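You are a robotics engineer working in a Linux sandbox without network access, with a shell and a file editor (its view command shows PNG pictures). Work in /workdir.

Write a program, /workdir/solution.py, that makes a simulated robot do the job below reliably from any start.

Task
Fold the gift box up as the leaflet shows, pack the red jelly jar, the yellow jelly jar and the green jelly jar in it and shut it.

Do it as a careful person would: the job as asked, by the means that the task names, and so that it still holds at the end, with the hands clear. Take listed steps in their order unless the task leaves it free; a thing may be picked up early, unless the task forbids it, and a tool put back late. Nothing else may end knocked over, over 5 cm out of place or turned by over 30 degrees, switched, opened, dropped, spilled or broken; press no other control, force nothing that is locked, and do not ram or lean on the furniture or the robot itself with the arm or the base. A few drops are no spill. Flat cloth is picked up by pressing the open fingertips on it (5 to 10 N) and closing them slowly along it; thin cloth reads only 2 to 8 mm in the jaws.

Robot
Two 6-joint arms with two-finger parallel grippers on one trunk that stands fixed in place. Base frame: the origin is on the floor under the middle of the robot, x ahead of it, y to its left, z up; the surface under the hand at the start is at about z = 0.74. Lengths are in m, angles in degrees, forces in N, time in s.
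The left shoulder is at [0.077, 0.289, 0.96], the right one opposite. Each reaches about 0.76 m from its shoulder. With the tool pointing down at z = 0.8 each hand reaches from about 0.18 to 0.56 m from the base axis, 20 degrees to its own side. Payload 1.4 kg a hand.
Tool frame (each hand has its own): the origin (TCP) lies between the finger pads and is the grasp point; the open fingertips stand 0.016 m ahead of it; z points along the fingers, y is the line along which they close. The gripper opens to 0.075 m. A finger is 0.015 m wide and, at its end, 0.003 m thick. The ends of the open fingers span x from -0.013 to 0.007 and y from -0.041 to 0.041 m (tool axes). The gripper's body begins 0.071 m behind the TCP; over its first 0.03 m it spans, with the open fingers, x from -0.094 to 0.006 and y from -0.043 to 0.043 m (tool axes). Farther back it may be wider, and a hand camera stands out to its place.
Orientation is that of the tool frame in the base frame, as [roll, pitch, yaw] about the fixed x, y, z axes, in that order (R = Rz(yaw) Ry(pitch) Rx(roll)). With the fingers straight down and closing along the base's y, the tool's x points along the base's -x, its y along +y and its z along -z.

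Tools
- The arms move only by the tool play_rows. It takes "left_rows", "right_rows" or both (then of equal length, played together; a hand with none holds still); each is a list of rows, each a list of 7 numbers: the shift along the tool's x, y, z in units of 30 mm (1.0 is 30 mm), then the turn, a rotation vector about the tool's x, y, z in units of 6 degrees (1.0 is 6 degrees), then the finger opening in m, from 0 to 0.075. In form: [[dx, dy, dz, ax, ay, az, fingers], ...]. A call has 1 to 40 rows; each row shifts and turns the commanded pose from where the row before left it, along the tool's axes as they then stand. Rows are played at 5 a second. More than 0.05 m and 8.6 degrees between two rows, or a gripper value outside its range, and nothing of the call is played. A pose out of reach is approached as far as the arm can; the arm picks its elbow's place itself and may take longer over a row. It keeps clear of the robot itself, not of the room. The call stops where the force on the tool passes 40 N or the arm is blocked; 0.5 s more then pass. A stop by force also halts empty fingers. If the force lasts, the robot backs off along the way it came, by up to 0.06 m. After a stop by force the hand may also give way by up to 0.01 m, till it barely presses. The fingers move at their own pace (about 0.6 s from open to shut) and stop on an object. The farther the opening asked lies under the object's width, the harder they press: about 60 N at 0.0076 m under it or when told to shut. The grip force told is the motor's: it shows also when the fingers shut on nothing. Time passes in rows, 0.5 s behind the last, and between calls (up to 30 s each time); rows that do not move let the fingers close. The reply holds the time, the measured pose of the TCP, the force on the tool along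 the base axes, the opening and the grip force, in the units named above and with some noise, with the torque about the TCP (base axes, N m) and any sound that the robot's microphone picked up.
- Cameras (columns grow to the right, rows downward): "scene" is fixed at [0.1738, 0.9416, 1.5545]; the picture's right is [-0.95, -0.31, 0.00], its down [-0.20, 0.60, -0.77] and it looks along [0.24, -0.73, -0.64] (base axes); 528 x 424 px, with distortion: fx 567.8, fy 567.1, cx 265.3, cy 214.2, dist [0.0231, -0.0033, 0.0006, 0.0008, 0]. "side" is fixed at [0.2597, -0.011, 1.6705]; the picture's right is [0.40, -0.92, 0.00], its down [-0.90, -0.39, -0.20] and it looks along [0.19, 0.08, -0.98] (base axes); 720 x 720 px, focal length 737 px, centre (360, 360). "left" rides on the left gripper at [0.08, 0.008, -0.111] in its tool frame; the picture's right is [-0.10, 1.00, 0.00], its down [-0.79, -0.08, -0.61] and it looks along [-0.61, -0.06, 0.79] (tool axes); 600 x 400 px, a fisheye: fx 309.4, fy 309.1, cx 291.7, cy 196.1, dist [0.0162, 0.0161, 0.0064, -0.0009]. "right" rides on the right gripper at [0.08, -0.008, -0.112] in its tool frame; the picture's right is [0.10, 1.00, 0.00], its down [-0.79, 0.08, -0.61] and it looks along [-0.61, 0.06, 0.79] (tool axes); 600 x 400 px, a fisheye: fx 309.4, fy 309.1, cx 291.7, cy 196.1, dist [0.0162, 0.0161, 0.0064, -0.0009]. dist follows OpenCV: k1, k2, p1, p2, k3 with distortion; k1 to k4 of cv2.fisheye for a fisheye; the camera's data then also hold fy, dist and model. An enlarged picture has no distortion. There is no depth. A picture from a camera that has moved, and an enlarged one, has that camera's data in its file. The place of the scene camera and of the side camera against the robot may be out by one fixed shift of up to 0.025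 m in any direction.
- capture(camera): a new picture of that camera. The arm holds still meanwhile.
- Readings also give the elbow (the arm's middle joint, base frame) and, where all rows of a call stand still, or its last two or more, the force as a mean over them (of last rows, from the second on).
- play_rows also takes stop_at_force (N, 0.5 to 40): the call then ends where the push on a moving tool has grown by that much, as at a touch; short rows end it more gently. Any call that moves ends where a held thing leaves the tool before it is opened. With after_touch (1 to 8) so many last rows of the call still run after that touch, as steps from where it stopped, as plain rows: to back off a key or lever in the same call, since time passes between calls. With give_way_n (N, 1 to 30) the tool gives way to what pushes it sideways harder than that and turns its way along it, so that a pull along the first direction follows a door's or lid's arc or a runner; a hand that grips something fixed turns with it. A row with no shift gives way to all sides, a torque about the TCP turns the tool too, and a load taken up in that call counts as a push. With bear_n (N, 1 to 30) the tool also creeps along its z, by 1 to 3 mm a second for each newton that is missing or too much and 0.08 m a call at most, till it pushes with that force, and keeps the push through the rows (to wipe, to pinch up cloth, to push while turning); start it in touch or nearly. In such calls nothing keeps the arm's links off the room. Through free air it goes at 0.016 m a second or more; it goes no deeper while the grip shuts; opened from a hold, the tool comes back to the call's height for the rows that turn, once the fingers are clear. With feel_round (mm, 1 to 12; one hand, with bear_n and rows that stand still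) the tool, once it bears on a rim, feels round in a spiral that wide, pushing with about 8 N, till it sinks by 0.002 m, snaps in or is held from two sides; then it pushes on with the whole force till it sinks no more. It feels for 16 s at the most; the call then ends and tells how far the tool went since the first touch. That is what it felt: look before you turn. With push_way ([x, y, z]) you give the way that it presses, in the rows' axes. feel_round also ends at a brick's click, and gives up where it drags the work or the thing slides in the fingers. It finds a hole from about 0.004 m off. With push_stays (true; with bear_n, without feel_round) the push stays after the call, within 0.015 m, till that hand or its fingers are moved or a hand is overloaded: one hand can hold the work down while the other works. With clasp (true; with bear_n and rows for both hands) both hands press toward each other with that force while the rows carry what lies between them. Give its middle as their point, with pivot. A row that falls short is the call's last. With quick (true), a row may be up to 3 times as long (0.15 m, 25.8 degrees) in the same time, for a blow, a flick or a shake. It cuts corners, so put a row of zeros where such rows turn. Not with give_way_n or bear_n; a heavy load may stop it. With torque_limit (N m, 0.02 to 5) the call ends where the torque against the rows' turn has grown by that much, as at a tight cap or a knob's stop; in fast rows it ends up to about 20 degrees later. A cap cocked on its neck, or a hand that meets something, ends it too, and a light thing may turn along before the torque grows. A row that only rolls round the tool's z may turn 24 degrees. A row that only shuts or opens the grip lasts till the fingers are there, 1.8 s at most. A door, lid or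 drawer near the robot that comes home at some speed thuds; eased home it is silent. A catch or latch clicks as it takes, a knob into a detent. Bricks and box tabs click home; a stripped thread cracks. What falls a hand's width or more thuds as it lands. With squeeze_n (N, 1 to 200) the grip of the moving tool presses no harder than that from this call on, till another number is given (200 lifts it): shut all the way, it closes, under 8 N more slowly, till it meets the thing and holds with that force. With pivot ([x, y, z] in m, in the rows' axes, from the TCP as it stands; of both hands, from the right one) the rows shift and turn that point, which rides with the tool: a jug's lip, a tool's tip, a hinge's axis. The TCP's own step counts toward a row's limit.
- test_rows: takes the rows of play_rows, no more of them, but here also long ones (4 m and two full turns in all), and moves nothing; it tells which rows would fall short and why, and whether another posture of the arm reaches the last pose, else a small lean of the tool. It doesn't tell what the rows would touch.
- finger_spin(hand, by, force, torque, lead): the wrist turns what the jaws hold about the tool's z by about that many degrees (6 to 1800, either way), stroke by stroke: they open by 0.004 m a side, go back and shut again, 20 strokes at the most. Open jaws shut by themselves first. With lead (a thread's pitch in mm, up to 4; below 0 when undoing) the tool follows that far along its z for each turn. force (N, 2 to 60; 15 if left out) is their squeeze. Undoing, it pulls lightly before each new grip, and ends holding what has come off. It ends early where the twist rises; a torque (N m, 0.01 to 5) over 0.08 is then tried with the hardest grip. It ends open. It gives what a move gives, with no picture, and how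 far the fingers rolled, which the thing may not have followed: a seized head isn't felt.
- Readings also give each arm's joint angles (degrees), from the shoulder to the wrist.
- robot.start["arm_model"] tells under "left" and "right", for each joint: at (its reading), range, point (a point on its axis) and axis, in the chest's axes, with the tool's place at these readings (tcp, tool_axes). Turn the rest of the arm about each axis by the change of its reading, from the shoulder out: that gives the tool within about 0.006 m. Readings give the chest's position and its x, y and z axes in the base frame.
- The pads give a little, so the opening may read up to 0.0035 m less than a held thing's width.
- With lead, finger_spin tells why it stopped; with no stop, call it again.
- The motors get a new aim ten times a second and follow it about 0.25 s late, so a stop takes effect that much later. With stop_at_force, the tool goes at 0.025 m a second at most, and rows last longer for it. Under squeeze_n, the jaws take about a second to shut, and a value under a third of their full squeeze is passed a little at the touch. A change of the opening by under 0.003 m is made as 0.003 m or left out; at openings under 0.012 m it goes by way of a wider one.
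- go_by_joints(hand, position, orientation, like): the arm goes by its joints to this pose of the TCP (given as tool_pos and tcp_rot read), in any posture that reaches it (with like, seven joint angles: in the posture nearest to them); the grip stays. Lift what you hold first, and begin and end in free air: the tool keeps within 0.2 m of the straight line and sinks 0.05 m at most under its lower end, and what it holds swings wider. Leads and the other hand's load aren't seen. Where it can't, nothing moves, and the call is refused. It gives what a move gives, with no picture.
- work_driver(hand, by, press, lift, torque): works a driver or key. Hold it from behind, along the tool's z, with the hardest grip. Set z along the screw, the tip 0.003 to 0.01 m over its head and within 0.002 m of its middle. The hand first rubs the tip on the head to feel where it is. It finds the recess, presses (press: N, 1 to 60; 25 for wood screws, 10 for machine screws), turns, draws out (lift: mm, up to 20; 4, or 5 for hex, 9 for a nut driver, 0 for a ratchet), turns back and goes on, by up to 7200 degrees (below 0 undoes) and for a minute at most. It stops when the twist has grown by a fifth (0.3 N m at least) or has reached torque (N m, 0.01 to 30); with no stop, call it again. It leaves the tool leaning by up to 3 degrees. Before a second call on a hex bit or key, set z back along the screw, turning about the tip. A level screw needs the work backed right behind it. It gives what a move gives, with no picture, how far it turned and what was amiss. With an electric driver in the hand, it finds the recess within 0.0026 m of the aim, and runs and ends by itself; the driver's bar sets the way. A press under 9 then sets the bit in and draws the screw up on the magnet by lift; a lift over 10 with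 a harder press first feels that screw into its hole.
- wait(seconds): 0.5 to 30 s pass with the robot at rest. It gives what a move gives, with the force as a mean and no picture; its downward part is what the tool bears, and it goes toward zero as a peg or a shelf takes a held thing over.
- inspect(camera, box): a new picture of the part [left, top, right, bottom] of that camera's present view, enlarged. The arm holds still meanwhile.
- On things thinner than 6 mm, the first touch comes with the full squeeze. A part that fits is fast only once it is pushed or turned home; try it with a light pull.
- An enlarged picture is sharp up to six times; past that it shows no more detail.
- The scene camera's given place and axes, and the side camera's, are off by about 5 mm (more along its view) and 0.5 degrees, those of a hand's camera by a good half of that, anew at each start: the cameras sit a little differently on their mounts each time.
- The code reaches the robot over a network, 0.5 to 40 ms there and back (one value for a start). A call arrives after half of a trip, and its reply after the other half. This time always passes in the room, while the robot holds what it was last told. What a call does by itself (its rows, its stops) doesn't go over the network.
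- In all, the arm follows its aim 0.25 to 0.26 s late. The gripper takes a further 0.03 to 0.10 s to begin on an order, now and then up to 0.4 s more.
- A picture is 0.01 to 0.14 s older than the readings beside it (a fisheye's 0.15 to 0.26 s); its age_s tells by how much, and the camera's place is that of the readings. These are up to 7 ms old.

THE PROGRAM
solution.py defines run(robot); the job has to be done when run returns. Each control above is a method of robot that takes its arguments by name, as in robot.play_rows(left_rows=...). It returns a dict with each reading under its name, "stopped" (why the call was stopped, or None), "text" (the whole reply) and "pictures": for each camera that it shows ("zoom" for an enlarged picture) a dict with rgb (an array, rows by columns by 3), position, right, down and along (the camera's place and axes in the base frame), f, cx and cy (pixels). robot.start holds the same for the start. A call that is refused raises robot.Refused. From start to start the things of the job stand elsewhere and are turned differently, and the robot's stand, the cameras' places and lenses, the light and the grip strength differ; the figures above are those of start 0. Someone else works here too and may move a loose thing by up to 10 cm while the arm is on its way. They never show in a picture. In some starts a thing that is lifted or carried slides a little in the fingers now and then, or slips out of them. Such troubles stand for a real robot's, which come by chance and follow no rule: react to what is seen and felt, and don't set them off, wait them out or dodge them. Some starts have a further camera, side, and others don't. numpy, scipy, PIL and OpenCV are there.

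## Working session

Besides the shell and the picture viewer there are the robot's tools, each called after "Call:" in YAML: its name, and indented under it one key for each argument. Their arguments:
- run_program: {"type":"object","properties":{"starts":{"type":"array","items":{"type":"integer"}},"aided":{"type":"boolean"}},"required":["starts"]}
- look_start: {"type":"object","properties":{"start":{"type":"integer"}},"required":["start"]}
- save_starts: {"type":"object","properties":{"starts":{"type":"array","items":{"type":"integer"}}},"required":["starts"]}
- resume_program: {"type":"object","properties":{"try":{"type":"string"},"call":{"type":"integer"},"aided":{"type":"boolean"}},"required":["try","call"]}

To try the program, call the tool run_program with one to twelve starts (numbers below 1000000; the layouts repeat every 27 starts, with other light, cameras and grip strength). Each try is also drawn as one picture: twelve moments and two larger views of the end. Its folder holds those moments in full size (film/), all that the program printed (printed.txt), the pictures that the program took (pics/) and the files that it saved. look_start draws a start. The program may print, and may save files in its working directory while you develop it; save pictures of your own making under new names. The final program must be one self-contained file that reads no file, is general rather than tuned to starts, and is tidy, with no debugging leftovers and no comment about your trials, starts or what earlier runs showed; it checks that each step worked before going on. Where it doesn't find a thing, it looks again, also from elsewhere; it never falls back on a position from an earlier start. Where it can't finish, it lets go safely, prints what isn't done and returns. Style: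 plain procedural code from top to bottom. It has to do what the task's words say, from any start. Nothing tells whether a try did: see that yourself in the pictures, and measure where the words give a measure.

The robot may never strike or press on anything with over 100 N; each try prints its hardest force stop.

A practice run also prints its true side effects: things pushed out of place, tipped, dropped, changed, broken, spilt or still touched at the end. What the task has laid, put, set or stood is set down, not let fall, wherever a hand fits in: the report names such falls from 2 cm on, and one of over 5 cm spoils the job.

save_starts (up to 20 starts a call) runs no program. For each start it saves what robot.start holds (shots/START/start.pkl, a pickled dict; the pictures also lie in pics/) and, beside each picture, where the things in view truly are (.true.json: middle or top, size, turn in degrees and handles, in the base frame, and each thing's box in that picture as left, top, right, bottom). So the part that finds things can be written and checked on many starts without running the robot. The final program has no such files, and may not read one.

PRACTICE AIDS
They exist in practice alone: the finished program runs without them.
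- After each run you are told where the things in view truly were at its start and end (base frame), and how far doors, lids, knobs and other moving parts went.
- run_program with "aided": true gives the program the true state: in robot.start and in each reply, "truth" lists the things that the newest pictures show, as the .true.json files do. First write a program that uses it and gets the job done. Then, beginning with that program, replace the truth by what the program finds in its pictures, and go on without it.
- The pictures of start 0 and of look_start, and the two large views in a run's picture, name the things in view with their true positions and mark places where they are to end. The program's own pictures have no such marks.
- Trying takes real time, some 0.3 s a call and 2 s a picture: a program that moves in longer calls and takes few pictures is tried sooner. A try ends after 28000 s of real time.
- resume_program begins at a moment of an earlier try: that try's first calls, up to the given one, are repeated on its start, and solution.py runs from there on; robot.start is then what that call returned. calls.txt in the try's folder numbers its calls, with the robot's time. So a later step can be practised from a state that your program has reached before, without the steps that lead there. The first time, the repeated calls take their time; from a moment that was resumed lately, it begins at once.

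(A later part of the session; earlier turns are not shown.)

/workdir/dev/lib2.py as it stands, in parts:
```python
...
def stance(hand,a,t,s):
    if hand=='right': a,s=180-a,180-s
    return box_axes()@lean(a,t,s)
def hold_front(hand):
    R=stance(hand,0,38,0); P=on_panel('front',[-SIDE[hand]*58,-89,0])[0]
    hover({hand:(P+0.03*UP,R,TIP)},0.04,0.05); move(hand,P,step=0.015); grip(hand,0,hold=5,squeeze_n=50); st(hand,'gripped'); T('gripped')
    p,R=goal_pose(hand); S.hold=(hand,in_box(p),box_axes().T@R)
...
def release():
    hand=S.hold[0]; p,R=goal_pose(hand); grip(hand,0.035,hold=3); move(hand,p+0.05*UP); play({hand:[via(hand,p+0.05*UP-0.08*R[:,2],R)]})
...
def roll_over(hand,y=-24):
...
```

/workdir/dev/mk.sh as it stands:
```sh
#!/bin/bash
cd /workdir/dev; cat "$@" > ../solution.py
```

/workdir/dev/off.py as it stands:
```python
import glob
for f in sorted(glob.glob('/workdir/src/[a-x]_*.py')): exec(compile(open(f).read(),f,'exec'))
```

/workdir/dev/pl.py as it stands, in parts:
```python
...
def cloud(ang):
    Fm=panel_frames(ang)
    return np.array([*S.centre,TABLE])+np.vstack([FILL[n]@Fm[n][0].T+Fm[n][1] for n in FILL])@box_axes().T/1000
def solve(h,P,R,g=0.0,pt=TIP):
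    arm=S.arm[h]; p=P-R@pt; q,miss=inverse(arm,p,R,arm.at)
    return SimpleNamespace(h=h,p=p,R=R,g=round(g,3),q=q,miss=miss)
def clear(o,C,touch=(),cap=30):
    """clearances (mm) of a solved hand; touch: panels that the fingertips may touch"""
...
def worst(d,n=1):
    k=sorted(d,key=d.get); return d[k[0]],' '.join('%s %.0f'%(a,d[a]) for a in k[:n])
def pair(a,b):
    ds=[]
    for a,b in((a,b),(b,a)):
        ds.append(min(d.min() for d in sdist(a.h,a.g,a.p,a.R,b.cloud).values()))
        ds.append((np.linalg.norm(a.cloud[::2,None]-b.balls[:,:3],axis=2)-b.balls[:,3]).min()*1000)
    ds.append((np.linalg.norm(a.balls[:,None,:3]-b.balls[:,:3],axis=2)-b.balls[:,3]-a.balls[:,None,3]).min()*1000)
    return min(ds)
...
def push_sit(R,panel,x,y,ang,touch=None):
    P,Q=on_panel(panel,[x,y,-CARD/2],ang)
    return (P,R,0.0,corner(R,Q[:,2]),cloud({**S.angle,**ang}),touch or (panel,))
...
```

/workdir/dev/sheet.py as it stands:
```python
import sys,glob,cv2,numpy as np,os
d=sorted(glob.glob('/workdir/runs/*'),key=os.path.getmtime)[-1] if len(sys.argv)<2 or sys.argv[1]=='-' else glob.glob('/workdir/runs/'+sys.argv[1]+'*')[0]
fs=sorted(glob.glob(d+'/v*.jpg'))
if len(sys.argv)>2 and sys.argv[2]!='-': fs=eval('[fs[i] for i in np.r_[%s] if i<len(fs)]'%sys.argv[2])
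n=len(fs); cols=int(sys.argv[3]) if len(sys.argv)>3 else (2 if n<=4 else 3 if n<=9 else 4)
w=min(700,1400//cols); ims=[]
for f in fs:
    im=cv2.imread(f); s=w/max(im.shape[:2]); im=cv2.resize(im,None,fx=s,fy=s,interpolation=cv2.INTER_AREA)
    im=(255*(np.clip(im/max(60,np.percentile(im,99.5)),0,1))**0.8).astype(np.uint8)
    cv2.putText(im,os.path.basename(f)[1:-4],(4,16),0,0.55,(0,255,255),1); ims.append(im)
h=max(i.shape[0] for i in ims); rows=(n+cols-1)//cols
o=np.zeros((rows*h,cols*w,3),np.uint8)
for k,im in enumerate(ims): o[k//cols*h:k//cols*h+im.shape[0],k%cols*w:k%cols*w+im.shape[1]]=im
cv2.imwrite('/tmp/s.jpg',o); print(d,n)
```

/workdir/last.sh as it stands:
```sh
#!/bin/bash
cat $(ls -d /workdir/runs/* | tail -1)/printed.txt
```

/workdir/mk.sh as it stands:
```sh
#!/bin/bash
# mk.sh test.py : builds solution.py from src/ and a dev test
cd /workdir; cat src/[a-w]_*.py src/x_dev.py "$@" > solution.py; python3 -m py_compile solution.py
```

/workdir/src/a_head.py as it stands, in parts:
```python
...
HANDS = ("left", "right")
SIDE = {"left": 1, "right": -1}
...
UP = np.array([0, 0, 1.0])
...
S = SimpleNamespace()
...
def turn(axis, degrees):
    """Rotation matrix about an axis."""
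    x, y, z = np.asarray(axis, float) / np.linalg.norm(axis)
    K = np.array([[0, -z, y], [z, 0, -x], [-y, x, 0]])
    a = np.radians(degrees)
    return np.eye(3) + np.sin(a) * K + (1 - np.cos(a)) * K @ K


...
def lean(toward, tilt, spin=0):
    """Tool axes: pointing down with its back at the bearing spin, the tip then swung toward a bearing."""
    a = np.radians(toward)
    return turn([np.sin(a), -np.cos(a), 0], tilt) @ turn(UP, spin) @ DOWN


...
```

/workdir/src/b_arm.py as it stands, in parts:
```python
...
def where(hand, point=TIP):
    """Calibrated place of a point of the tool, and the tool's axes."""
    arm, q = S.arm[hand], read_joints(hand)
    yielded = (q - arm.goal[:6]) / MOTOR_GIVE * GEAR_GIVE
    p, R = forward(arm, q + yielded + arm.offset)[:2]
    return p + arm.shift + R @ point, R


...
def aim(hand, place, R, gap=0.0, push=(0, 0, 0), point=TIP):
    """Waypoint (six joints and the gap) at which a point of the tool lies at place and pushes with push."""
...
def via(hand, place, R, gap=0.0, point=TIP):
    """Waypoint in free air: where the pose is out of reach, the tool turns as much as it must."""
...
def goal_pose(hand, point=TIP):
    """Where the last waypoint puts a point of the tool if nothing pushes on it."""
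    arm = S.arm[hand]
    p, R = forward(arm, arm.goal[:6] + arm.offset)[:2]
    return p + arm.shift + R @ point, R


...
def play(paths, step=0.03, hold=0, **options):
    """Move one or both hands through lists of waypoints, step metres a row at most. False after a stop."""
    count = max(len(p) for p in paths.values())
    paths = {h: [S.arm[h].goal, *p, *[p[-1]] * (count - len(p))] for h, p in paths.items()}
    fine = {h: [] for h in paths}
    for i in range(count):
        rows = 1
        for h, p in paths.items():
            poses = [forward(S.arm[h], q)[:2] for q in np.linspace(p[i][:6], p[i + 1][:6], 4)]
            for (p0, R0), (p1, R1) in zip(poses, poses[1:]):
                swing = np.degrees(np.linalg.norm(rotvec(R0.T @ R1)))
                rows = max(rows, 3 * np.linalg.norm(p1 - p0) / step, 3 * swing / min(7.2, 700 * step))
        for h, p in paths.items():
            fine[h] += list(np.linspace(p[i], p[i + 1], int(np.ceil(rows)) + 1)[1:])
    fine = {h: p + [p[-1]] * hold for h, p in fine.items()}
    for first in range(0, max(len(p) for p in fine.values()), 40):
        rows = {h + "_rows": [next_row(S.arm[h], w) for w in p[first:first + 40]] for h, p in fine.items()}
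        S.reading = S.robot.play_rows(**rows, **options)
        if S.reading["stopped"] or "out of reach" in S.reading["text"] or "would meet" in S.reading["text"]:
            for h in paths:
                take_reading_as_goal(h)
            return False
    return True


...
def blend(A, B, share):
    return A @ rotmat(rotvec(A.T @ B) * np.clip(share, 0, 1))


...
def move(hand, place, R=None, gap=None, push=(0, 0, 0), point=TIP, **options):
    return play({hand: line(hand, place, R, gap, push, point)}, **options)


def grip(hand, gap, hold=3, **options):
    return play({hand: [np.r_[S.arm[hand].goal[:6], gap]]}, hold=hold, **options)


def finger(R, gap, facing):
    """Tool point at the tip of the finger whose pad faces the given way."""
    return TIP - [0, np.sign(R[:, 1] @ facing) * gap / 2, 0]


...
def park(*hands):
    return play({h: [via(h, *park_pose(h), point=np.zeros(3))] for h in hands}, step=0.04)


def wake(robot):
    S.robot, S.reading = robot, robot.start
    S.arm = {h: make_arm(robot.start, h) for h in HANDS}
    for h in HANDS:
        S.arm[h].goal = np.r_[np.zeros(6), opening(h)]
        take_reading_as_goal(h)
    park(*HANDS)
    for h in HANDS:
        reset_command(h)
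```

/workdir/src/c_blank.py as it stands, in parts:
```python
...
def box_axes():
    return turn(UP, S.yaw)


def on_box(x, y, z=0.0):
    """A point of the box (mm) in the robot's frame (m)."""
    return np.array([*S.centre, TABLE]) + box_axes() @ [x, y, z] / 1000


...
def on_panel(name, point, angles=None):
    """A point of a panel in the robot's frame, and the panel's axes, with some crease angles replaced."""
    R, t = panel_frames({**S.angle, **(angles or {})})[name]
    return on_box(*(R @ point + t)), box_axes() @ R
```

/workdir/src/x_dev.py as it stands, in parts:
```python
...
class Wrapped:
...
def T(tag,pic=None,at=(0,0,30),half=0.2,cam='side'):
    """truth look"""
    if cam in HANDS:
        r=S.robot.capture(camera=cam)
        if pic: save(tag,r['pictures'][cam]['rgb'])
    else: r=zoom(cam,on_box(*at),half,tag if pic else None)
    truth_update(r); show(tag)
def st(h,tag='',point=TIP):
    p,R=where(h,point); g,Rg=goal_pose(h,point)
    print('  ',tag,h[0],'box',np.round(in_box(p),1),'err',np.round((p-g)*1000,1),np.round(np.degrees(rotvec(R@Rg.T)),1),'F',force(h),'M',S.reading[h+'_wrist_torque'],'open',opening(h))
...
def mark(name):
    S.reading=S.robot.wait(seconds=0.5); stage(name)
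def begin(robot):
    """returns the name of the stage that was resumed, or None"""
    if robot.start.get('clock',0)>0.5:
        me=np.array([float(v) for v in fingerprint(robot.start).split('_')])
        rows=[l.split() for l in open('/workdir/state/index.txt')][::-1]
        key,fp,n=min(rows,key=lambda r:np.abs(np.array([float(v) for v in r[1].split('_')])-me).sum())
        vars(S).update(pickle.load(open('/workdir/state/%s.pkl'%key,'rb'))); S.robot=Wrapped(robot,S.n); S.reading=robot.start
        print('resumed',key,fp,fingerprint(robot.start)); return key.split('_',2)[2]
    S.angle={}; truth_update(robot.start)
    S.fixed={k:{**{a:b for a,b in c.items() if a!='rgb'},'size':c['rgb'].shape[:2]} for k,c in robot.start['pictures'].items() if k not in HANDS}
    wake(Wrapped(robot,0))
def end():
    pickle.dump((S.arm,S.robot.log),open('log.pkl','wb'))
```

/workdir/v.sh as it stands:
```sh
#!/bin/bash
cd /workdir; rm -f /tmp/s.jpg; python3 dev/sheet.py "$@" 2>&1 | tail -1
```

Call:
resume_program:
  try: "045_start19"
  call: 283
  aided: true

```text
start 19: the program ran to its end; ended at 368 s after 26 calls; force stops 0; side effects: gift front is still touched; gift flap is still touched; picture: runs/046_start19/film.png
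truly, at the start (base frame, m): gift box middle [0.478, 0.036, 0.741], turned -84.0 degrees; red jelly jar middle [0.467, -0.251, 0.761], turned 82.0 degrees; gift box inside top [0.482, 0.036, 0.742], turned -84.0 degrees; yellow jelly jar middle [0.615, -0.329, 0.761], turned 88.0 degrees; green jelly jar middle [0.62, -0.232, 0.761], turned -156.0 degrees; gift box front wall middle [0.399, 0.027, 0.741], turned to 0.0 degrees (shut 90.0, open 0.0); gift box left front ear middle [0.389, 0.138, 0.741], turned to -0.0 degrees (shut 90.0, open 0.0); gift box right inner wall middle [0.497, -0.145, 0.741], turned to -0.0 degrees (shut 90.0, open 0.0); gift box right front ear middle [0.411, -0.083, 0.741], turned to -0.0 degrees (shut 90.0, open 0.0); gift box right wall top middle [0.493, -0.115, 0.741], turned to -0.0 degrees (shut 90.0, open 0.0); gift box right outer wall middle [0.49, -0.084, 0.741], turned to -0.0 degrees (shut 90.0, open 0.0); gift box left outer wall middle [0.466, 0.155, 0.741], turned to -0.0 degrees (shut 90.0, open 0.0); gift box left wall top middle [0.462, 0.186, 0.741], turned to -0.0 degrees (shut 90.0, open 0.0); gift box left inner wall middle [0.459, 0.216, 0.741], turned to -0.0 degrees (shut 90.0, open 0.0); gift box right back ear middle [0.567, -0.066, 0.741], turned to 0.0 degrees (shut 90.0, open 0.0); gift box back wall middle [0.558, 0.044, 0.741], turned to -0.0 degrees (shut 90.0, open 0.0)
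truly, at the end (base frame, m): gift box middle [0.421, 0.034, 0.741], turned -89.0 degrees; red jelly jar middle [0.467, -0.251, 0.761], turned 82.0 degrees; gift box inside top [0.425, 0.034, 0.742], turned -89.0 degrees; yellow jelly jar middle [0.615, -0.329, 0.761], turned 88.0 degrees; green jelly jar middle [0.62, -0.232, 0.761], turned -156.0 degrees; gift box right front ear middle [0.394, -0.057, 0.769], turned to 84.9 degrees (shut 90.0, open 0.0); gift box left wall top middle [0.419, 0.123, 0.799], turned to 95.1 degrees (shut 90.0, open 0.0); gift box front wall middle [0.37, 0.033, 0.77], turned to 89.6 degrees (shut 90.0, open 0.0); gift box left lid wing middle [0.476, 0.139, 0.85], turned to 1.3 degrees (shut 90.0, open 0.0); gift box left inner wall middle [0.419, 0.12, 0.77], turned to 84.1 degrees (shut 90.0, open 0.0); gift box left outer wall middle [0.419, 0.125, 0.77], turned to 89.5 degrees (shut 90.0, open 0.0); gift box left front ear middle [0.39, 0.122, 0.768], turned to 89.4 degrees (shut 90.0, open 0.0); gift box right back ear middle [0.453, -0.057, 0.769], turned to 82.1 degrees (shut 90.0, open 0.0); gift box left back ear middle [0.449, 0.123, 0.769], turned to 89.4 degrees (shut 90.0, open 0.0); gift box right outer wall middle [0.424, -0.086, 0.741], turned to 0.6 degrees (shut 90.0, open 0.0); gift box right wall top middle [0.424, -0.117, 0.742], turned to 0.0 degrees (shut 90.0, open 0.0)
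truly, parts that move: gift box front wall turns from 90 (shut) to 0 (open) degrees: 0 at the start, 0 to 90.1 on the way, 89.6 at the end; gift box left front ear turns from 90 (shut) to 0 (open) degrees: -0 at the start, -0 to 90 on the way, 89.4 at the end; gift box right inner wall turns from 90 (shut) to 0 (open) degrees: -0 at the start, -0 to -0 on the way, 0 at the end; gift box right front ear turns from 90 (shut) to 0 (open) degrees: -0 at the start, -0 to 85 on the way, 84.9 at the end; gift box right wall top turns from 90 (shut) to 0 (open) degrees: -0 at the start, -0 to 0.1 on the way, 0 at the end; gift box right outer wall turns from 90 (shut) to 0 (open) degrees: -0 at the start, -0 to 3.6 on the way, 0.6 at the end; gift box left outer wall turns from 90 (shut) to 0 (open) degrees: -0 at the start, -0 to 90.4 on the way, 89.5 at the end; gift box left wall top turns from 90 (shut) to 0 (open) degrees: -0 at the start, -0 to 95.1 on the way, 95.1 at the end
resumed 045_start19_over 343_393_128_771_372_-41_785 343_393_128_771_372_-41_784
   clinched l box [-90.1 -21.7  18.1] err [ 4.4 -5.1 -0.3] [-1.1 -0.5 -0.3] F [-0.3 -1.   2.1] M [-0.06, -0.06, 0.09] open 0.0062
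>> clinched outer-=90 top-=72 backE-=90 inner-=108 | c [420.9  34.1] yaw -88.8 
   down l box [-88.2 -21.3  16.1] err [15.2 -5.1  9.6] [-0.8 -3.  -0.1] F [-1.1  0.9 20.6] M [-0.05, -0.19, 0.07] open 0.0064
>> down top-=86 inner-=94 | c [420.9  34.1] yaw -88.8 
   ! 288 ['heard: click']
   down l box [-88.4 -22.1  13.1] err [21.9 -8.1 10.7] [-1.3 -4.4  0. ] F [ 0.6  0.2 18.2] M [-0.01, -0.19, 0.04] open 0.0062
>> down top-=89 inner-=92 | c [420.9  34.1] yaw -88.8 
   down l box [-88.6 -23.9  10.5] err [ 27.7 -11.1  12. ] [-1.8 -5.9 -0. ] F [ 1.8 -0.5 19.8] M [0.0, -0.22, 0.01] open 0.0062
>> down top-=90 inner-=90 | c [420.9  34.1] yaw -88.8 
   down l box [-90.6 -23.7   6.9] err [ 35.5 -12.4  12. ] [-2.4 -7.2  0.3] F [ 2.7 -1.4 19.8] M [-0.02, -0.17, 0.01] open 0.0062
>> down back=87 top-=92 inner-=89 | c [420.9  34.1] yaw -88.8 
>> open  | c [421.  34.] yaw -88.8 
>> rolled  | c [420.9  34. ] yaw -88.8 
   landed l box [-89.1 -13.6  58. ] err [1.4 0.8 2.4] [-0.  -0.2 -0.3] F [-1.9 -0.8 13.1] M [-0.01, 0.0, 0.02] open 0.0
   press l box [-88.8 -13.7  58. ] err [ 5.6 -2.7  4. ] [-0.5 -1.4 -0.4] F [-1.1  0.4 12.1] M [-0.02, -0.03, 0.0] open 0.0
>> press  | c [420.9  34. ] yaw -88.8 
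   press l box [-88.3 -13.5  58.1] err [11.5 -5.7  8. ] [-1.  -2.6 -0.4] F [-0.4  0.9 16.5] M [-0.03, 0.0, 0.01] open 0.0
>> press inner-=87 | c [420.9  34. ] yaw -88.8 
   press l box [-90.3 -16.1  55.9] err [20.4 -8.6 13. ] [-1.9 -4.8 -0.3] F [-1.7 -0.1 24.6] M [0.0, -0.07, 0.03] open 0.0
>> press top-=95 inner-=84 | c [420.9  34. ] yaw -88.8 
>> off  | c [420.9  33.9] yaw -88.8
```

```bash
cd /workdir; python3 - <<'EOF'
s=open('src/b_arm.py').read()
s=s.replace('''        S.reading = S.robot.play_rows(**rows, **options)
''','''        S.reading = S.robot.play_rows(**rows, **options)
        S.clicks += "click" in S.reading["text"]
''').replace("    S.robot, S.reading = robot, robot.start\n","    S.robot, S.reading, S.clicks = robot, robot.start, 0\n")
open('src/b_arm.py','w').write(s)
s=open('src/x_dev.py').read()
s=s.replace("S.robot=Wrapped(robot,S.n); S.reading=robot.start","S.robot=Wrapped(robot,S.n); S.reading=robot.start; S.clicks=getattr(S,'clicks',0)")
open('src/x_dev.py','w').write(s)
EOF
cat >> dev/lib2.py <<'EOF'
def clinch(hand,y=-24):
    e=-SIDE[hand]; R=box_axes()@lean(90,20,90); c=S.clicks
    grip(hand,0,hold=7,squeeze_n=11); T('clinched')
    for F,z in ((17,13),(22,9)):
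        play({hand:[aim(hand,on_box(e*88,y,z),R,0,-F*UP)]},step=0.004,hold=2); st(hand,'down'); T('down')
        if S.clicks>c: break
    play({hand:[aim(hand,where(hand)[0],R,0)]},step=0.01)
    grip(hand,0.03,hold=3,squeeze_n=200); move(hand,goal_pose(hand)[0]-0.08*R[:,2]); T('rolled')
EOF
cat > dev/t9.py <<'EOF'
def run(robot):
    at=begin(robot)
    if at=='over':
        clinch('left')
        play({'left':[via('left',on_box(-170,-40,140),stance('left',0,38,0),0.03)]})
        release(); T('released')
        hold_front('left')
        roll_over('right'); clinch('right')
        play({'right':[via('right',on_box(170,-40,140),stance('right',0,38,0),0.03)]})
        release(); park(*HANDS); T('tray',1,(0,0,50),0.22,'side'); T('tray',1,(0,0,50),0.22,'scene')
        mark('tray')
    end()
EOF
./mk.sh dev/lib2.py dev/t9.py
```

```text
(no output)
```

Call:
resume_program:
  try: "045_start19"
  call: 283
  aided: true

```text
start 19: the program ran to its end; ended at 409 s after 53 calls; force stops 0; side effects: none; picture: runs/047_start19/film.png
truly, at the start (base frame, m): gift box middle [0.478, 0.036, 0.741], turned -84.0 degrees; red jelly jar middle [0.467, -0.251, 0.761], turned 82.0 degrees; gift box inside top [0.482, 0.036, 0.742], turned -84.0 degrees; yellow jelly jar middle [0.615, -0.329, 0.761], turned 88.0 degrees; green jelly jar middle [0.62, -0.232, 0.761], turned -156.0 degrees; gift box front wall middle [0.399, 0.027, 0.741], turned to 0.0 degrees (shut 90.0, open 0.0); gift box left front ear middle [0.389, 0.138, 0.741], turned to -0.0 degrees (shut 90.0, open 0.0); gift box right inner wall middle [0.497, -0.145, 0.741], turned to -0.0 degrees (shut 90.0, open 0.0); gift box right front ear middle [0.411, -0.083, 0.741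], turned to -0.0 degrees (shut 90.0, open 0.0); gift box right wall top middle [0.493, -0.115, 0.741], turned to -0.0 degrees (shut 90.0, open 0.0); gift box right outer wall middle [0.49, -0.084, 0.741], turned to -0.0 degrees (shut 90.0, open 0.0); gift box left outer wall middle [0.466, 0.155, 0.741], turned to -0.0 degrees (shut 90.0, open 0.0); gift box left wall top middle [0.462, 0.186, 0.741], turned to -0.0 degrees (shut 90.0, open 0.0); gift box left inner wall middle [0.459, 0.216, 0.741], turned to -0.0 degrees (shut 90.0, open 0.0); gift box right back ear middle [0.567, -0.066, 0.741], turned to 0.0 degrees (shut 90.0, open 0.0); gift box back wall middle [0.558, 0.044, 0.741], turned to -0.0 degrees (shut 90.0, open 0.0)
truly, at the end (base frame, m): gift box middle [0.419, 0.035, 0.741], turned -91.0 degrees; red jelly jar middle [0.467, -0.251, 0.761], turned 82.0 degrees; gift box inside top [0.423, 0.035, 0.742], turned -91.0 degrees; yellow jelly jar middle [0.615, -0.329, 0.761], turned 88.0 degrees; green jelly jar middle [0.62, -0.232, 0.761], turned -156.0 degrees; gift box left lid wing middle [0.475, 0.138, 0.85], turned to 1.3 degrees (shut 90.0, open 0.0); gift box left wall top middle [0.42, 0.124, 0.799], turned to 86.5 degrees (shut 90.0, open 0.0); gift box left front ear middle [0.391, 0.124, 0.768], turned to 89.4 degrees (shut 90.0, open 0.0); gift box left outer wall middle [0.42, 0.126, 0.77], turned to 89.5 degrees (shut 90.0, open 0.0); gift box left inner wall middle [0.42, 0.121, 0.771], turned to 92.8 degrees (shut 90.0, open 0.0); gift box left back ear middle [0.45, 0.123, 0.769], turned to 89.4 degrees (shut 90.0, open 0.0); gift box right lid wing middle [0.471, -0.07, 0.85], turned to 0.7 degrees (shut 90.0, open 0.0);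 cross bar middle [0.508, 0.639, 0.748], turned 0.0 degrees; gift box right wall top middle [0.417, -0.054, 0.8], turned to 73.4 degrees (shut 90.0, open 0.0); gift box tuck flap middle [0.47, 0.034, 0.924], turned to 14.7 degrees (shut 90.0, open 0.0); gift box right front ear middle [0.388, -0.053, 0.768], turned to 89.5 degrees (shut 90.0, open 0.0)
truly, parts that move: gift box front wall turns from 90 (shut) to 0 (open) degrees: 0 at the start, 0 to 90.3 on the way, 89.7 at the end; gift box left front ear turns from 90 (shut) to 0 (open) degrees: -0 at the start, -0 to 89.8 on the way, 89.4 at the end; gift box right inner wall turns from 90 (shut) to 0 (open) degrees: -0 at the start, -0 to 106.4 on the way, 105.2 at the end; gift box right front ear turns from 90 (shut) to 0 (open) degrees: -0 at the start, -0 to 90 on the way, 89.5 at the end; gift box right wall top turns from 90 (shut) to 0 (open) degrees: -0 at the start, -0 to 100.7 on the way, 73.4 at the end; gift box right outer wall turns from 90 (shut) to 0 (open) degrees: -0 at the start, -0 to 90.4 on the way, 89.7 at the end; gift box left outer wall turns from 90 (shut) to 0 (open) degrees: -0 at the start, -0 to 90.3 on the way, 89.5 at the end; gift box left wall top turns from 90 (shut) to 0 (open) degrees: -0 at the start, -0 to 87.5 on the way, 86.5 at the end
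resumed 045_start19_over 343_393_128_771_372_-41_785 343_393_128_771_372_-41_784
>> clinched outer-=90 top-=72 backE-=90 inner-=108 | c [420.9  34.1] yaw -88.8 
   ! 286 ['heard: click']
   down l box [-88.3 -22.3  10.5] err [23.  -8.7  9.7] [-1.6 -4.9  0.1] F [ 1.1 -0.2 14.7] M [-0.01, -0.14, 0.03] open 0.0062
>> down top-=87 inner-=93 | c [420.9  34.1] yaw -88.8 
>> rolled  | c [422.4  32.7] yaw -89.0 
>> released lid=-0 tuck=15 | c [417.6  33.8] yaw -91.4 
   gripped l box [-58.4 -50.7  36.5] err [ 0.5  0.4 -2.2] [0.4 0.1 0.1] F [-0.2 -0.2  0. ] M [0.0, 0.0, 0.01] open 0.0016
>> gripped back=88 | c [418.1  30.6] yaw -91.7 
>> tilted  | c [418.9  33.1] yaw -91.3 tilt 4
   under r box [200.3 -21.5   1.5] err [ 2.5 -2.4 -2.5] [-0.9 -0.5  0. ] F [ 0.2 -2.1  0.9] M [0.0, 0.02, 0.03] open 0.0
>> 8 outer+=7 top+=7 inner+=6 | c [417.4  36.7] yaw -91.0 
>> 90 outer+=87 frontE+=89 | c [419.   36.3] yaw -90.7 
   over r box [ 69.4 -21.   81.7] err [4.7 4.1 2.9] [ 0.5 -1.   0.7] F [-1.6 -0.9  1.4] M [0.07, -0.01, -0.01] open 0.0242
>> over50 outer+=90 top+=42 inner+=13 | c [419.   36.3] yaw -90.7 
   over r box [ 75.9 -22.7  60.9] err [3.8 4.1 3.2] [ 0.7 -1.   0.7] F [-1.3 -0.9  0.3] M [0.04, -0.02, -0.01] open 0.0504
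>> over90 outer+=86 backE+=89 top+=83 inner+=12 | c [419.   35.9] yaw -90.7 
   over r box [ 79.8 -23.9  32.3] err [3.4 4.6 0.6] [ 0.9 -1.2  0.1] F [0.2 0.4 0.6] M [0.03, 0.06, -0.01] open 0.0414
>> over130 outer+=89 top+=100 inner+=35 | c [419.   35.7] yaw -90.6 
   over r box [ 86.1 -21.4  19.7] err [ 5.4 11.5  1.5] [ 2.7 -0.9  0.5] F [0.7 3.5 3.4] M [0.05, 0.01, 0.02] open 0.0189
>> over170 inner+=63 | c [419.   34.6] yaw -90.7 
>> clinched outer+=90 top+=93 inner+=73 | c [419.   34.2] yaw -90.7 
   down r box [ 82.8 -22.2  13.4] err [21.4 16.5 14.3] [ 3.3 -4.8  0. ] F [-1.1 -0.2 22.3] M [0.21, -0.06, -0.11] open 0.0168
>> down top+=89 inner+=77 | c [419.   34.2] yaw -90.7 
   down r box [ 84.7 -22.8   3. ] err [26.7 18.1 11.5] [ 3.9 -5.9 -0.5] F [ 2.   0.9 15.5] M [-0.02, 0.21, -0.14] open 0.0133
>> down front=89 top-=86 top+=77 inner+=95 | c [418.9  33.9] yaw -91.2 
>> rolled top+=73 inner+=105 | c [418.4  35.1] yaw -91.0 
>> tray  | c [418.5  35.1] yaw -91.0 
>> tray  | c [418.5  35.1] yaw -91.0 
== STAGE tray try 047_start19 call 336 clock 409.2
```

```bash
cd /workdir; ./last.sh | head -14 | cut -c1-220; ./v.sh
```

```text
resumed 045_start19_over 343_393_128_771_372_-41_785 343_393_128_771_372_-41_784
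>> clinched outer-=90 top-=72 backE-=90 inner-=108 | c [420.9  34.1] yaw -88.8 
   ! 286 ['heard: click']
   down l box [-88.3 -22.3  10.5] err [23.  -8.7  9.7] [-1.6 -4.9  0.1] F [ 1.1 -0.2 14.7] M [-0.01, -0.14, 0.03] open 0.0062
>> down top-=87 inner-=93 | c [420.9  34.1] yaw -88.8 
>> rolled  | c [422.4  32.7] yaw -89.0 
>> released lid=-0 tuck=15 | c [417.6  33.8] yaw -91.4 
   gripped l box [-58.4 -50.7  36.5] err [ 0.5  0.4 -2.2] [0.4 0.1 0.1] F [-0.2 -0.2  0. ] M [0.0, 0.0, 0.01] open 0.0016
>> gripped back=88 | c [418.1  30.6] yaw -91.7 
>> tilted  | c [418.9  33.1] yaw -91.3 tilt 4
   under r box [200.3 -21.5   1.5] err [ 2.5 -2.4 -2.5] [-0.9 -0.5  0. ] F [ 0.2 -2.1  0.9] M [0.0, 0.02, 0.03] open 0.0
>> 8 outer+=7 top+=7 inner+=6 | c [417.4  36.7] yaw -91.0 
>> 90 outer+=87 frontE+=89 | c [419.   36.3] yaw -90.7 
   over r box [ 69.4 -21.   81.7] err [4.7 4.1 2.9] [ 0.5 -1.   0.7] F [-1.6 -0.9  1.4] M [0.07, -0.01, -0.01] open 0.0242
/workdir/runs/047_start19 2
```

View /tmp/s.jpg

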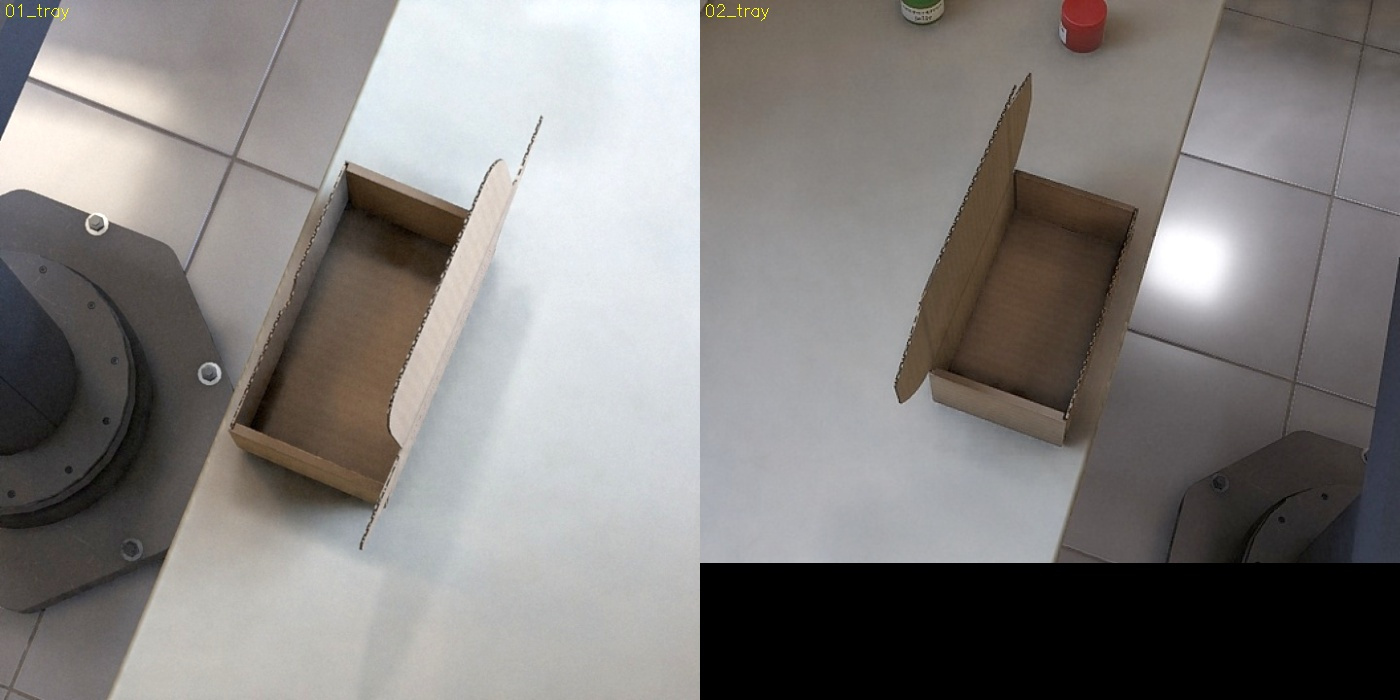

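```bash
cd /workdir; sed -n 1,40p dev/geo.py | cut -c1-200; cat > /tmp/a.py <<'EOF'
exec(open('/workdir/dev/pl.py').read())
S.centre=np.array([0.42,0.03]); S.yaw=-90
base={'front':90,'back':89}
for e in '+-':
    for k in ('front ear','back ear','outer','top','inner'): base[k+e]=90
    base['wing'+e]=87
S.angle=base
def tuck_grip(hand,ang,phi,cam=1,r=14,x=66):
    e=-SIDE[hand]
    P,Q=on_panel('tuck',[e*x,208.7+r,0],ang); a=np.radians(phi)
    z=Q@[-e*np.cos(a),np.sin(a),0]; xx=cam*(Q@[e*np.sin(a),np.cos(a),0])
    return P,np.stack([xx,np.cross(z,xx),z],1)
for hand in ('right',):
  for cam in (1,-1):
    for phi in (-40,-20,0,15,25,35):
        out=[]
        for l,t in ((-10,15),(0,15),(0,50),(0,80),(0,110),(25,110),(50,110),(70,110)):
            ang={'lid':l,'tuck':t}; P,R=tuck_grip(hand,ang,phi,cam)
            o=solve(hand,P,R,0.002); out.append('%s'%worst(clear(o,cloud({**base,**ang}),('tuck','wing+','lid')))[1][:16])
        print(cam,phi,' | '.join(out))
EOF
python3 /tmp/a.py
```

```text
# ---------------------------------------------------------------- the blank (mm; x along the walls, y toward the lid)
EAR = [(88.5, 53), (131.4, 53), (135.4, 56.6), (135.4, 91), (110.5, 105.5), (88.5, 107)]
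WING = [(82.6, 110.8), (91, 111.8), (99.3, 115.2), (107.6, 120.8), (115.7, 128.4), (124, 139.7),
        (132.4, 152), (132.4, 185.3), (82.6, 203)]
TUCK = [(79.3, 208.7), (79.3, 239), (77.3, 248.5), (73, 254), (66.7, 258.3), (58, 260.2)]
# name: (parent, a point of the crease, its axis, outline)
PANELS = {
    "base": (None, None, None, [(-90.8, -51), (90.8, -51), (90.8, 51), (-90.8, 51)]),
    "front": ("base", (0, -51), (-1, 0), [(-88.8, -108.3), (88.8, -108.3), (88.8, -51), (-88.8, -51)]),
    "back": ("base", (0, 51), (1, 0), [(-88.8, 51), (88.8, 51), (88.8, 109.1), (-88.8, 109.1)]),
    "lid": ("back", (0, 109.1), (1, 0), [(-83, 109.1), (83, 109.1), (83, 208.7), (-83, 208.7)]),
    "tuck": ("lid", (0, 208.7), (1, 0), TUCK + [(-x, y) for x, y in TUCK[::-1]]),
}
for s, n in ((1, "R"), (-1, "L")):
    for name, parent, x0, outline in (
            ("fear", "front", 88.5, [(x, -y) for x, y in EAR]), ("bear", "back", 88.5, EAR),
            ("wing", "lid", 82.6, WING),
            ("outer", "base", 90.8, [(90.8, -51.8), (148.8, -51.8), (148.8, 51.8), (90.8, 51.8)]),
            ("top", "outer" + n, 148.8, [(148.8, -48.6), (153.7, -48.4), (153.7, 48.4), (148.8, 48.6)]),
            ("inner", "top" + n, 153.7, [(153.7, -48.4), (210.3, -45.5), (210.3, 45.5), (153.7, 48.4)])):
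        PANELS[name + n] = (parent, (s * x0, 0), (0, -s), [(s * x, y) for x, y in outline])
MID = 0.8


def frames(angles):
    """For each panel (R, t): where a point (x, y, height over the mid-plane) of the flat blank goes."""
    out = {}
    for name, (parent, point, axis, _) in PANELS.items():
        if parent is None:
            out[name] = np.eye(3), np.array([0, 0, MID])
            continue
        R, t = out[parent]
        Q = rodrigues(np.array([*axis, 0.0]), np.radians(angles.get(name, 0)))
        p = np.array([*point, 0.0])
        out[name] = R @ Q, t + R @ (p - Q @ p)
    return out


def fill(outline, step=5.0):
1 -40 q6 7 | q6 7 | mid+1/tuck 9 | q4 9 | MISS -261 | MISS -546 | MISS -724 | MISS -724
1 -20 MISS -104 | q6 0 | q6 11 | q4 14 | MISS -149 | MISS -283 | MISS -432 | MISS -531
1 0 MISS -312 | MISS -277 | MISS -152 | q5 7 | tip-1/lid -0 | tip-1/lid -0 | MISS -109 | MISS -151
1 15 MISS -293 | MISS -388 | MISS -408 | MISS -308 | MISS -148 | tip-1/lid -0 | tip-1/lid -0 | tip-1/lid -0
1 25 MISS -642 | MISS -703 | MISS -604 | MISS -437 | MISS -262 | tip-1/lid -0 | tip-1/lid -0 | tip-1/lid -0
1 35 MISS -722 | MISS -719 | MISS -628 | MISS -455 | MISS -323 | MISS -128 | tip-1/lid -0 | tip-1/lid -0
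-1 -40 mid+1/tuck 8 | mid+1/tuck 8 | mid+1/tuck 8 | q4 4 | MISS -454 | MISS -749 | MISS -745 | MISS -755
-1 -20 mid+1/tuck 14 | mid+1/tuck 14 | mid+1/tuck 14 | q4 4 | MISS -273 | MISS -538 | MISS -745 | MISS -728
-1 0 q5 7 | q5 8 | q5 9 | q4 2 | MISS -564 | MISS -449 | MISS -345 | MISS -272
-1 15 MISS -305 | MISS -350 | MISS -470 | MISS -443 | MISS -303 | MISS -193 | MISS -185 | MISS -162
-1 25 MISS -420 | MISS -489 | MISS -594 | MISS -414 | MISS -210 | MISS -103 | MISS -122 | MISS -118
-1 35 MISS -594 | MISS -675 | MISS -610 | MISS -370 | MISS -310 | tip+1/lid -0 | tip+1/lid -0 | tip+1/lid -0
```

```bash
cd /workdir; cat > dev/pl2.py <<'EOF'
exec(open('/workdir/dev/pl.py').read())
S.centre=np.array([0.42,0.03]); S.yaw=-90
base={'front':90,'back':89}
for e in '+-':
    for k in ('front ear','back ear','outer','top','inner'): base[k+e]=90
    base['wing'+e]=87
S.angle=base
def tuck_grip(hand,ang,phi,cam=1,r=16,x=66):
    e=-SIDE[hand]
    P,Q=on_panel('tuck',[e*x,208.7+r,0],ang); a=np.radians(phi)
    z=Q@[-e*np.cos(a),np.sin(a),0]; xx=cam*(Q@[e*np.sin(a),np.cos(a),0])
    return P,np.stack([xx,np.cross(z,xx),z],1)
EOF
cat > /tmp/a.py <<'EOF'
exec(open('/workdir/dev/pl2.py').read())
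hand='right'
for c in ((0.43,0.03),(0.43,0.1),(0.46,0.06),(0.43,-0.03)):
 for yaw in (-100,-110,-120,-130,-140):
  S.centre=np.array(c); S.yaw=yaw; res=[]
  for cam in (1,-1):
    for phi in (-30,-20,-10,0,10,20):
        out=[]
        for l,t in ((0,15),(0,60),(10,90),(25,110),(50,110),(70,110)):
            ang={'lid':l,'tuck':t}; P,R=tuck_grip(hand,ang,phi,cam)
            o=solve(hand,P,R,0.002); d=clear(o,cloud({**base,**ang}),('tuck','wing+','lid')); out.append(worst({k:v for k,v in d.items() if k[:3] not in('tip','mid')}))
        res.append((min(out)[0],cam,phi,' | '.join(o[1] for o in out)))
  print(c,yaw,max(res)[1:])
EOF
python3 /tmp/a.py
```

```text
(0.43, 0.03) -100 (1, 0, 'MISS -277 | MISS -117 | q4 7 | q4 3 | MISS -137 | MISS -188')
(0.43, 0.03) -110 (1, 0, 'MISS -263 | MISS -114 | MISS -105 | MISS -121 | MISS -177 | MISS -242')
(0.43, 0.03) -120 (1, 0, 'MISS -261 | MISS -144 | MISS -142 | MISS -157 | MISS -222 | MISS -294')
(0.43, 0.03) -130 (1, 0, 'MISS -299 | MISS -200 | MISS -187 | MISS -197 | MISS -256 | MISS -318')
(0.43, 0.03) -140 (1, 0, 'MISS -424 | MISS -274 | MISS -236 | MISS -227 | MISS -261 | MISS -298')
(0.43, 0.1) -100 (1, 0, 'MISS -278 | MISS -117 | q4 10 | q4 6 | MISS -116 | MISS -162')
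(0.43, 0.1) -110 (1, 0, 'MISS -273 | MISS -117 | q4 3 | q4 0 | MISS -148 | MISS -199')
(0.43, 0.1) -120 (1, 0, 'MISS -271 | MISS -128 | MISS -120 | MISS -129 | MISS -175 | MISS -224')
(0.43, 0.1) -130 (1, 0, 'MISS -299 | MISS -169 | MISS -152 | MISS -153 | MISS -187 | MISS -223')
(0.43, 0.1) -140 (1, -10, 'MISS -286 | MISS -152 | MISS -205 | MISS -264 | MISS -309 | MISS -340')
(0.46, 0.06) -100 (1, 0, 'MISS -277 | MISS -117 | q4 13 | q4 9 | MISS -105 | MISS -149')
(0.46, 0.06) -110 (1, 0, 'MISS -278 | MISS -117 | q4 5 | q4 2 | MISS -137 | MISS -188')
(0.46, 0.06) -120 (1, 0, 'MISS -268 | MISS -117 | MISS -108 | MISS -120 | MISS -169 | MISS -224')
(0.46, 0.06) -130 (1, 0, 'MISS -282 | MISS -153 | MISS -142 | MISS -148 | MISS -192 | MISS -239')
(0.46, 0.06) -140 (1, 0, 'MISS -334 | MISS -199 | MISS -175 | MISS -168 | MISS -194 | MISS -223')
(0.43, -0.03) -100 (1, 0, 'MISS -277 | MISS -117 | q4 5 | q4 1 | MISS -143 | MISS -194')
(0.43, -0.03) -110 (1, 0, 'MISS -256 | MISS -111 | MISS -110 | MISS -128 | MISS -187 | MISS -255')
(0.43, -0.03) -120 (1, 0, 'MISS -248 | MISS -146 | MISS -148 | MISS -168 | MISS -242 | MISS -328')
(0.43, -0.03) -130 (1, 0, 'MISS -283 | MISS -207 | MISS -199 | MISS -218 | MISS -301 | MISS -355')
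(0.43, -0.03) -140 (1, 20, 'MISS -387 | MISS -334 | MISS -128 | q3 2 | q3 -2 | q3 -2')
```

```bash
cd /workdir; sed -n '/^def hand_parts/,/^def /p' dev/geo.py | cut -c1-220; cat > /tmp/a.py <<'EOF'
exec(open('/workdir/dev/pl2.py').read())
hand='right'
for cam in (1,-1):
    for phi in (-90,-75,-60,-45,-30):
        out=[]
        for l,t in ((0,15),(-5,40),(-10,60),(-10,80),(-10,90),(-10,100)):
            ang={'lid':l,'tuck':t}; P,R=tuck_grip(hand,ang,phi,cam,r=28,x=50)
            o=solve(hand,P,R,0.002); out.append('%s'%worst(clear(o,cloud({**base,**ang}),('tuck',)))[1][:16])
        print(cam,phi,' | '.join(out))
EOF
python3 /tmp/a.py
```

```text
def hand_parts(hand, g):
    """Convex parts of a gripper as corner lists (mm, tool frame)."""
    def ring(z, x0, x1, y0, y1):
        return [(x, y, z) for x in (x0, x1) for y in (y0, y1)]
    parts = {}
    for s in (1, -1):
        def finger(z, x0, y0, y1):
            return ring(z, x0, 6.5, s * (g * 500 + y0), s * (g * 500 + y1))
        parts["tip%+d" % s] = finger(16, -6, 0, 2.7) + finger(-12, -33, 0.5, 7)
        parts["mid%+d" % s] = finger(-12, -33, 0.5, 7) + finger(-42, -62, 2, 20)
        parts["root%+d" % s] = finger(-42, -62, 2, 20) + finger(-54, -95, 3, 27) + finger(-68, -95, 3, 28)
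    w = max(46, g * 500 + 30)
    parts["plate"] = ring(-66, -97, 7, -w, w) + ring(-90, -97, 7, -46, 46)
    parts["motor"] = [(-45 + 30 * np.cos(a), 30 * np.sin(a), z) for a in np.arange(8) * np.pi / 4 for z in (-90, -205)]
    parts["block"] = ring(-90, -95, -70, -17, 17) + ring(-111, -95, -70, -17, 17)
    y = 8 if hand == "left" else -8
    parts["stick"] = ring(-107, -16, 80, y - 6, y + 6) + ring(-122, -16, 80, y - 6, y + 6)
    parts["camera"] = ring(-106, 72, 105, y - 13, y + 13) + ring(-140, 72, 105, y - 13, y + 13)
    return {k: np.array(v, float) for k, v in parts.items()}
1 -90 MISS -121 | MISS -123 | MISS -112 | q6 7 | mid+1/tuck 9 | MISS -128
1 -75 MISS -102 | q6 1 | q6 5 | mid+1/tuck 8 | mid+1/tuck 8 | MISS -155
1 -60 q6 3 | q6 5 | mid-1/tuck 7 | mid-1/tuck 7 | mid+1/tuck 7 | MISS -155
1 -45 q6 4 | mid-1/tuck 7 | mid+1/tuck 7 | mid+1/tuck 7 | mid+1/tuck 7 | MISS -129
1 -30 q6 2 | q6 7 | mid-1/tuck 7 | mid+1/tuck 7 | mid-1/wing+ 7 | q4 1
-1 -90 q4 9 | mid+1/tuck 10 | mid+1/tuck 10 | mid+1/tuck 10 | mid+1/tuck 9 | q4 8
-1 -75 mid+1/tuck 8 | mid+1/tuck 8 | mid+1/tuck 8 | mid+1/tuck 8 | mid+1/tuck 8 | MISS -103
-1 -60 mid+1/tuck 7 | mid+1/tuck 7 | mid+1/tuck 7 | mid+1/tuck 7 | mid-1/tuck 7 | MISS -138
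-1 -45 mid-1/tuck 8 | mid+1/tuck 8 | mid+1/tuck 8 | mid-1/tuck 8 | q4 7 | MISS -160
-1 -30 mid-1/tuck 7 | mid+1/tuck 7 | mid+1/tuck 7 | mid+1/tuck 7 | q4 5 | MISS -154
```

```bash
cd /workdir; cat > /tmp/a.py <<'EOF'
exec(open('/workdir/dev/pl2.py').read())
def show_(h,sits,other=None):
    out=[]
    for s in sits:
        o=sv(h,s); w=worst(clear(o,s[4],s[5]))[1]
        if other is not None and o.miss<1e-3: w+=' P%.0f'%pair(o,other)
        out.append(w)
    return ' | '.join(out)
S.angle={**base,'tuck':15,'wing-':0}
P,R=tuck_grip('right',{},-75,-1,r=28,x=50); H=solve('right',P,R,0.002); clear(H,cloud(S.angle))
for A,B in (((25,50,-30),(20,40,-45)),((10,45,-20),(15,45,-30)),((0,45,0),(20,45,-20)),((10,50,0),(20,50,0))):
    Rs=lambda b:blend(stance('left',*A),stance('left',*B),(b-20)/140)
    sits=[push_sit(Rs(b),'wing-',-(82.6+35),165,{'wing-':b}) for b in (0,30,60,90,120,145,165)]
    print(A,B,show_('left',sits,H))
S.angle={**base}
for hand in HANDS:
  for side,spin in ((0,0),(15,0),(25,0)):
    sits=[]
    for l,t,tilt,g,r in ((0,45,15,0.07,42),(14,52,15,0.07,42),(22,75,12,0.07,41),(30,100,10,0.06,38),(32,113,8,0.04,35),(50,113,17,0.04,35),(68,113,34,0.04,35)):
        ang={'lid':l,'tuck':t}; R=box_axes()@turn([1,0,0],tilt)@box_axes().T@stance(hand,0,side,spin)
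        P,Q=on_panel('tuck',[-SIDE[hand]*40,208.7+r,-0.8],ang)
        sits.append((P,R,g,finger(R,g,box_axes()[:,1]),cloud({**base,**ang}),('tuck','lid')))
    print(hand,side,show_(hand,sits))
EOF
python3 /tmp/a.py
```

```text
(25, 50, -30) (20, 40, -45) mid+1/wing- 10 P58 | mid+1/wing- 9 P52 | mid+1/wing- 11 P52 | mid+1/wing- 15 P41 | q6 14 P30 | plate/tuck 6 P23 | plate/tuck -1 P21
(10, 45, -20) (15, 45, -30) mid+1/wing- 8 P66 | mid-1/wing- 9 P61 | mid-1/wing- 12 P49 | mid+1/wing- 16 P38 | mid+1/wing- 17 P29 | plate/tuck 8 P18 | plate/tuck 3 P14
(0, 45, 0) (20, 45, -20) tip-1/wing- -0 P70 | mid-1/wing- 10 P69 | mid-1/wing- 13 P58 | mid+1/wing- 15 P48 | mid+1/wing- 15 P31 | plate/tuck 9 P22 | plate/tuck 3 P13
(10, 50, 0) (20, 50, 0) mid+1/wing- 9 P73 | mid-1/wing- 9 P72 | mid-1/wing- 13 P62 | mid+1/wing- 17 P51 | mid+1/wing- 16 P43 | root+1/tuck 9 P37 | root+1/tuck -0 P31
left 0 q4 16 | q4 24 | q4 27 | mid-1/tuck 25 | mid+1/lid 18 | mid+1/lid 18 | tip-1/front 12
left 15 mid-1/tuck 20 | mid-1/tuck 22 | mid-1/tuck 26 | mid-1/tuck 21 | mid+1/lid 18 | mid+1/lid 17 | tip-1/front 12
left 25 mid-1/tuck 17 | mid-1/tuck 19 | mid-1/tuck 23 | mid-1/tuck 21 | mid+1/lid 15 | mid-1/tuck 15 | tip-1/front 11
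right 0 MISS -102 | q4 14 | q4 18 | q4 22 | mid-1/lid 18 | mid-1/lid 18 | tip+1/front 12
right 15 mid+1/tuck 20 | mid+1/tuck 22 | mid+1/tuck 26 | mid+1/tuck 21 | mid-1/lid 18 | mid-1/lid 17 | tip+1/front 12
right 25 mid+1/tuck 17 | mid+1/tuck 19 | mid+1/tuck 23 | mid+1/tuck 20 | mid+1/tuck 16 | mid+1/tuck 15 | tip+1/front 11
```

```bash
cd /workdir; cat > /tmp/a.py <<'EOF'
exec(open('/workdir/dev/pl2.py').read())
def show_(h,sits,other=None):
    out=[]
    for s in sits:
        o=sv(h,s); w=worst(clear(o,s[4],s[5]),2)[1]
        if other is not None and o.miss<1e-3: w+=' P%.0f'%pair(o,other)
        out.append(w)
    return ' | '.join(out)
S.angle={**base,'tuck':15,'wing-':0}
P,R=tuck_grip('right',{},-75,-1,r=28,x=50); H=solve('right',P,R,0.002); clear(H,cloud(S.angle))
for A,B in (((10,55,0),(20,58,-10)),((15,55,-10),(25,55,-15)),((15,55,-10),(15,62,-15))):
    Rs=lambda b:blend(stance('left',*A),stance('left',*B),(b-20)/140)
    sits=[push_sit(Rs(b),'wing-',-(82.6+35),152,{'wing-':b}) for b in (0,60,120,145,165)]
    print(A,B,show_('left',sits,H))
S.angle={**base,'tuck':15,'wing-':0,'wing+':0}; C=cloud(S.angle)
for t in (15,25,35):
  for z in (30,80,120):
    print(t,z,show_('right',[(on_box(x,-4,z),stance('right',0,t,0),0.048,np.zeros(3),C,()) for x in (-47,0,47)]))
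EOF
python3 /tmp/a.py
```

```text
(10, 55, 0) (20, 58, -10) mid+1/wing- 4 mid-1/wing- 8 P83 | mid-1/wing- 6 mid+1/wing- 9 P77 | mid+1/wing- 15 mid-1/wing- 16 P59 | plate/tuck 15 mid+1/wing- 18 P51 | plate/tuck 8 tip+1/lid 11 P43
(15, 55, -10) (25, 55, -15) mid+1/wing- 6 mid-1/wing- 10 P85 | mid-1/wing- 6 mid+1/wing- 7 P70 | mid+1/wing- 15 mid-1/wing- 17 P49 | plate/tuck 15 tip+1/lid 18 P38 | plate/tuck 7 tip+1/lid 11 P31
(15, 55, -10) (15, 62, -15) mid+1/wing- 6 mid-1/wing- 10 P85 | mid-1/wing- 7 mid+1/wing- 8 P74 | mid+1/wing- 17 mid-1/wing- 19 P57 | tip+1/lid 17 tip-1/lid 18 P48 | mid+1/lid 11 tip+1/lid 12 P44
15 30 arm/tuck -15 plate/lid 2 | arm/tuck -30 plate/lid 2 | arm/tuck -31 plate/lid 2
15 80 plate/lid 3 root-1/tuck 5 | plate/tuck 2 root-1/tuck 2 | plate/tuck 1 root-1/tuck 3
15 120 plate/tuck -5 root-1/tuck -3 | plate/tuck -6 root-1/tuck -4 | plate/tuck -6 root-1/tuck -4
25 30 arm/tuck -24 plate/lid 2 | arm/tuck -27 plate/lid 2 | arm/tuck -28 plate/lid 2
25 80 plate/tuck 1 root-1/tuck 3 | plate/tuck -1 root-1/tuck 1 | plate/tuck -1 root-1/tuck 1
25 120 plate/tuck -6 root-1/tuck -4 | root-1/tuck -6 plate/tuck -6 | plate/tuck -6 root-1/tuck -6
35 30 arm/tuck -24 plate/lid 2 | arm/tuck -27 plate/lid 2 | arm/tuck -23 plate/lid 2
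35 80 plate/tuck -2 root-1/tuck -1 | plate/tuck -2 root-1/tuck -1 | plate/tuck -3 root-1/tuck -1
35 120 plate/tuck -6 root-1/tuck -6 | plate/tuck -6 root-1/tuck -6 | root-1/tuck -6 plate/tuck -6
```

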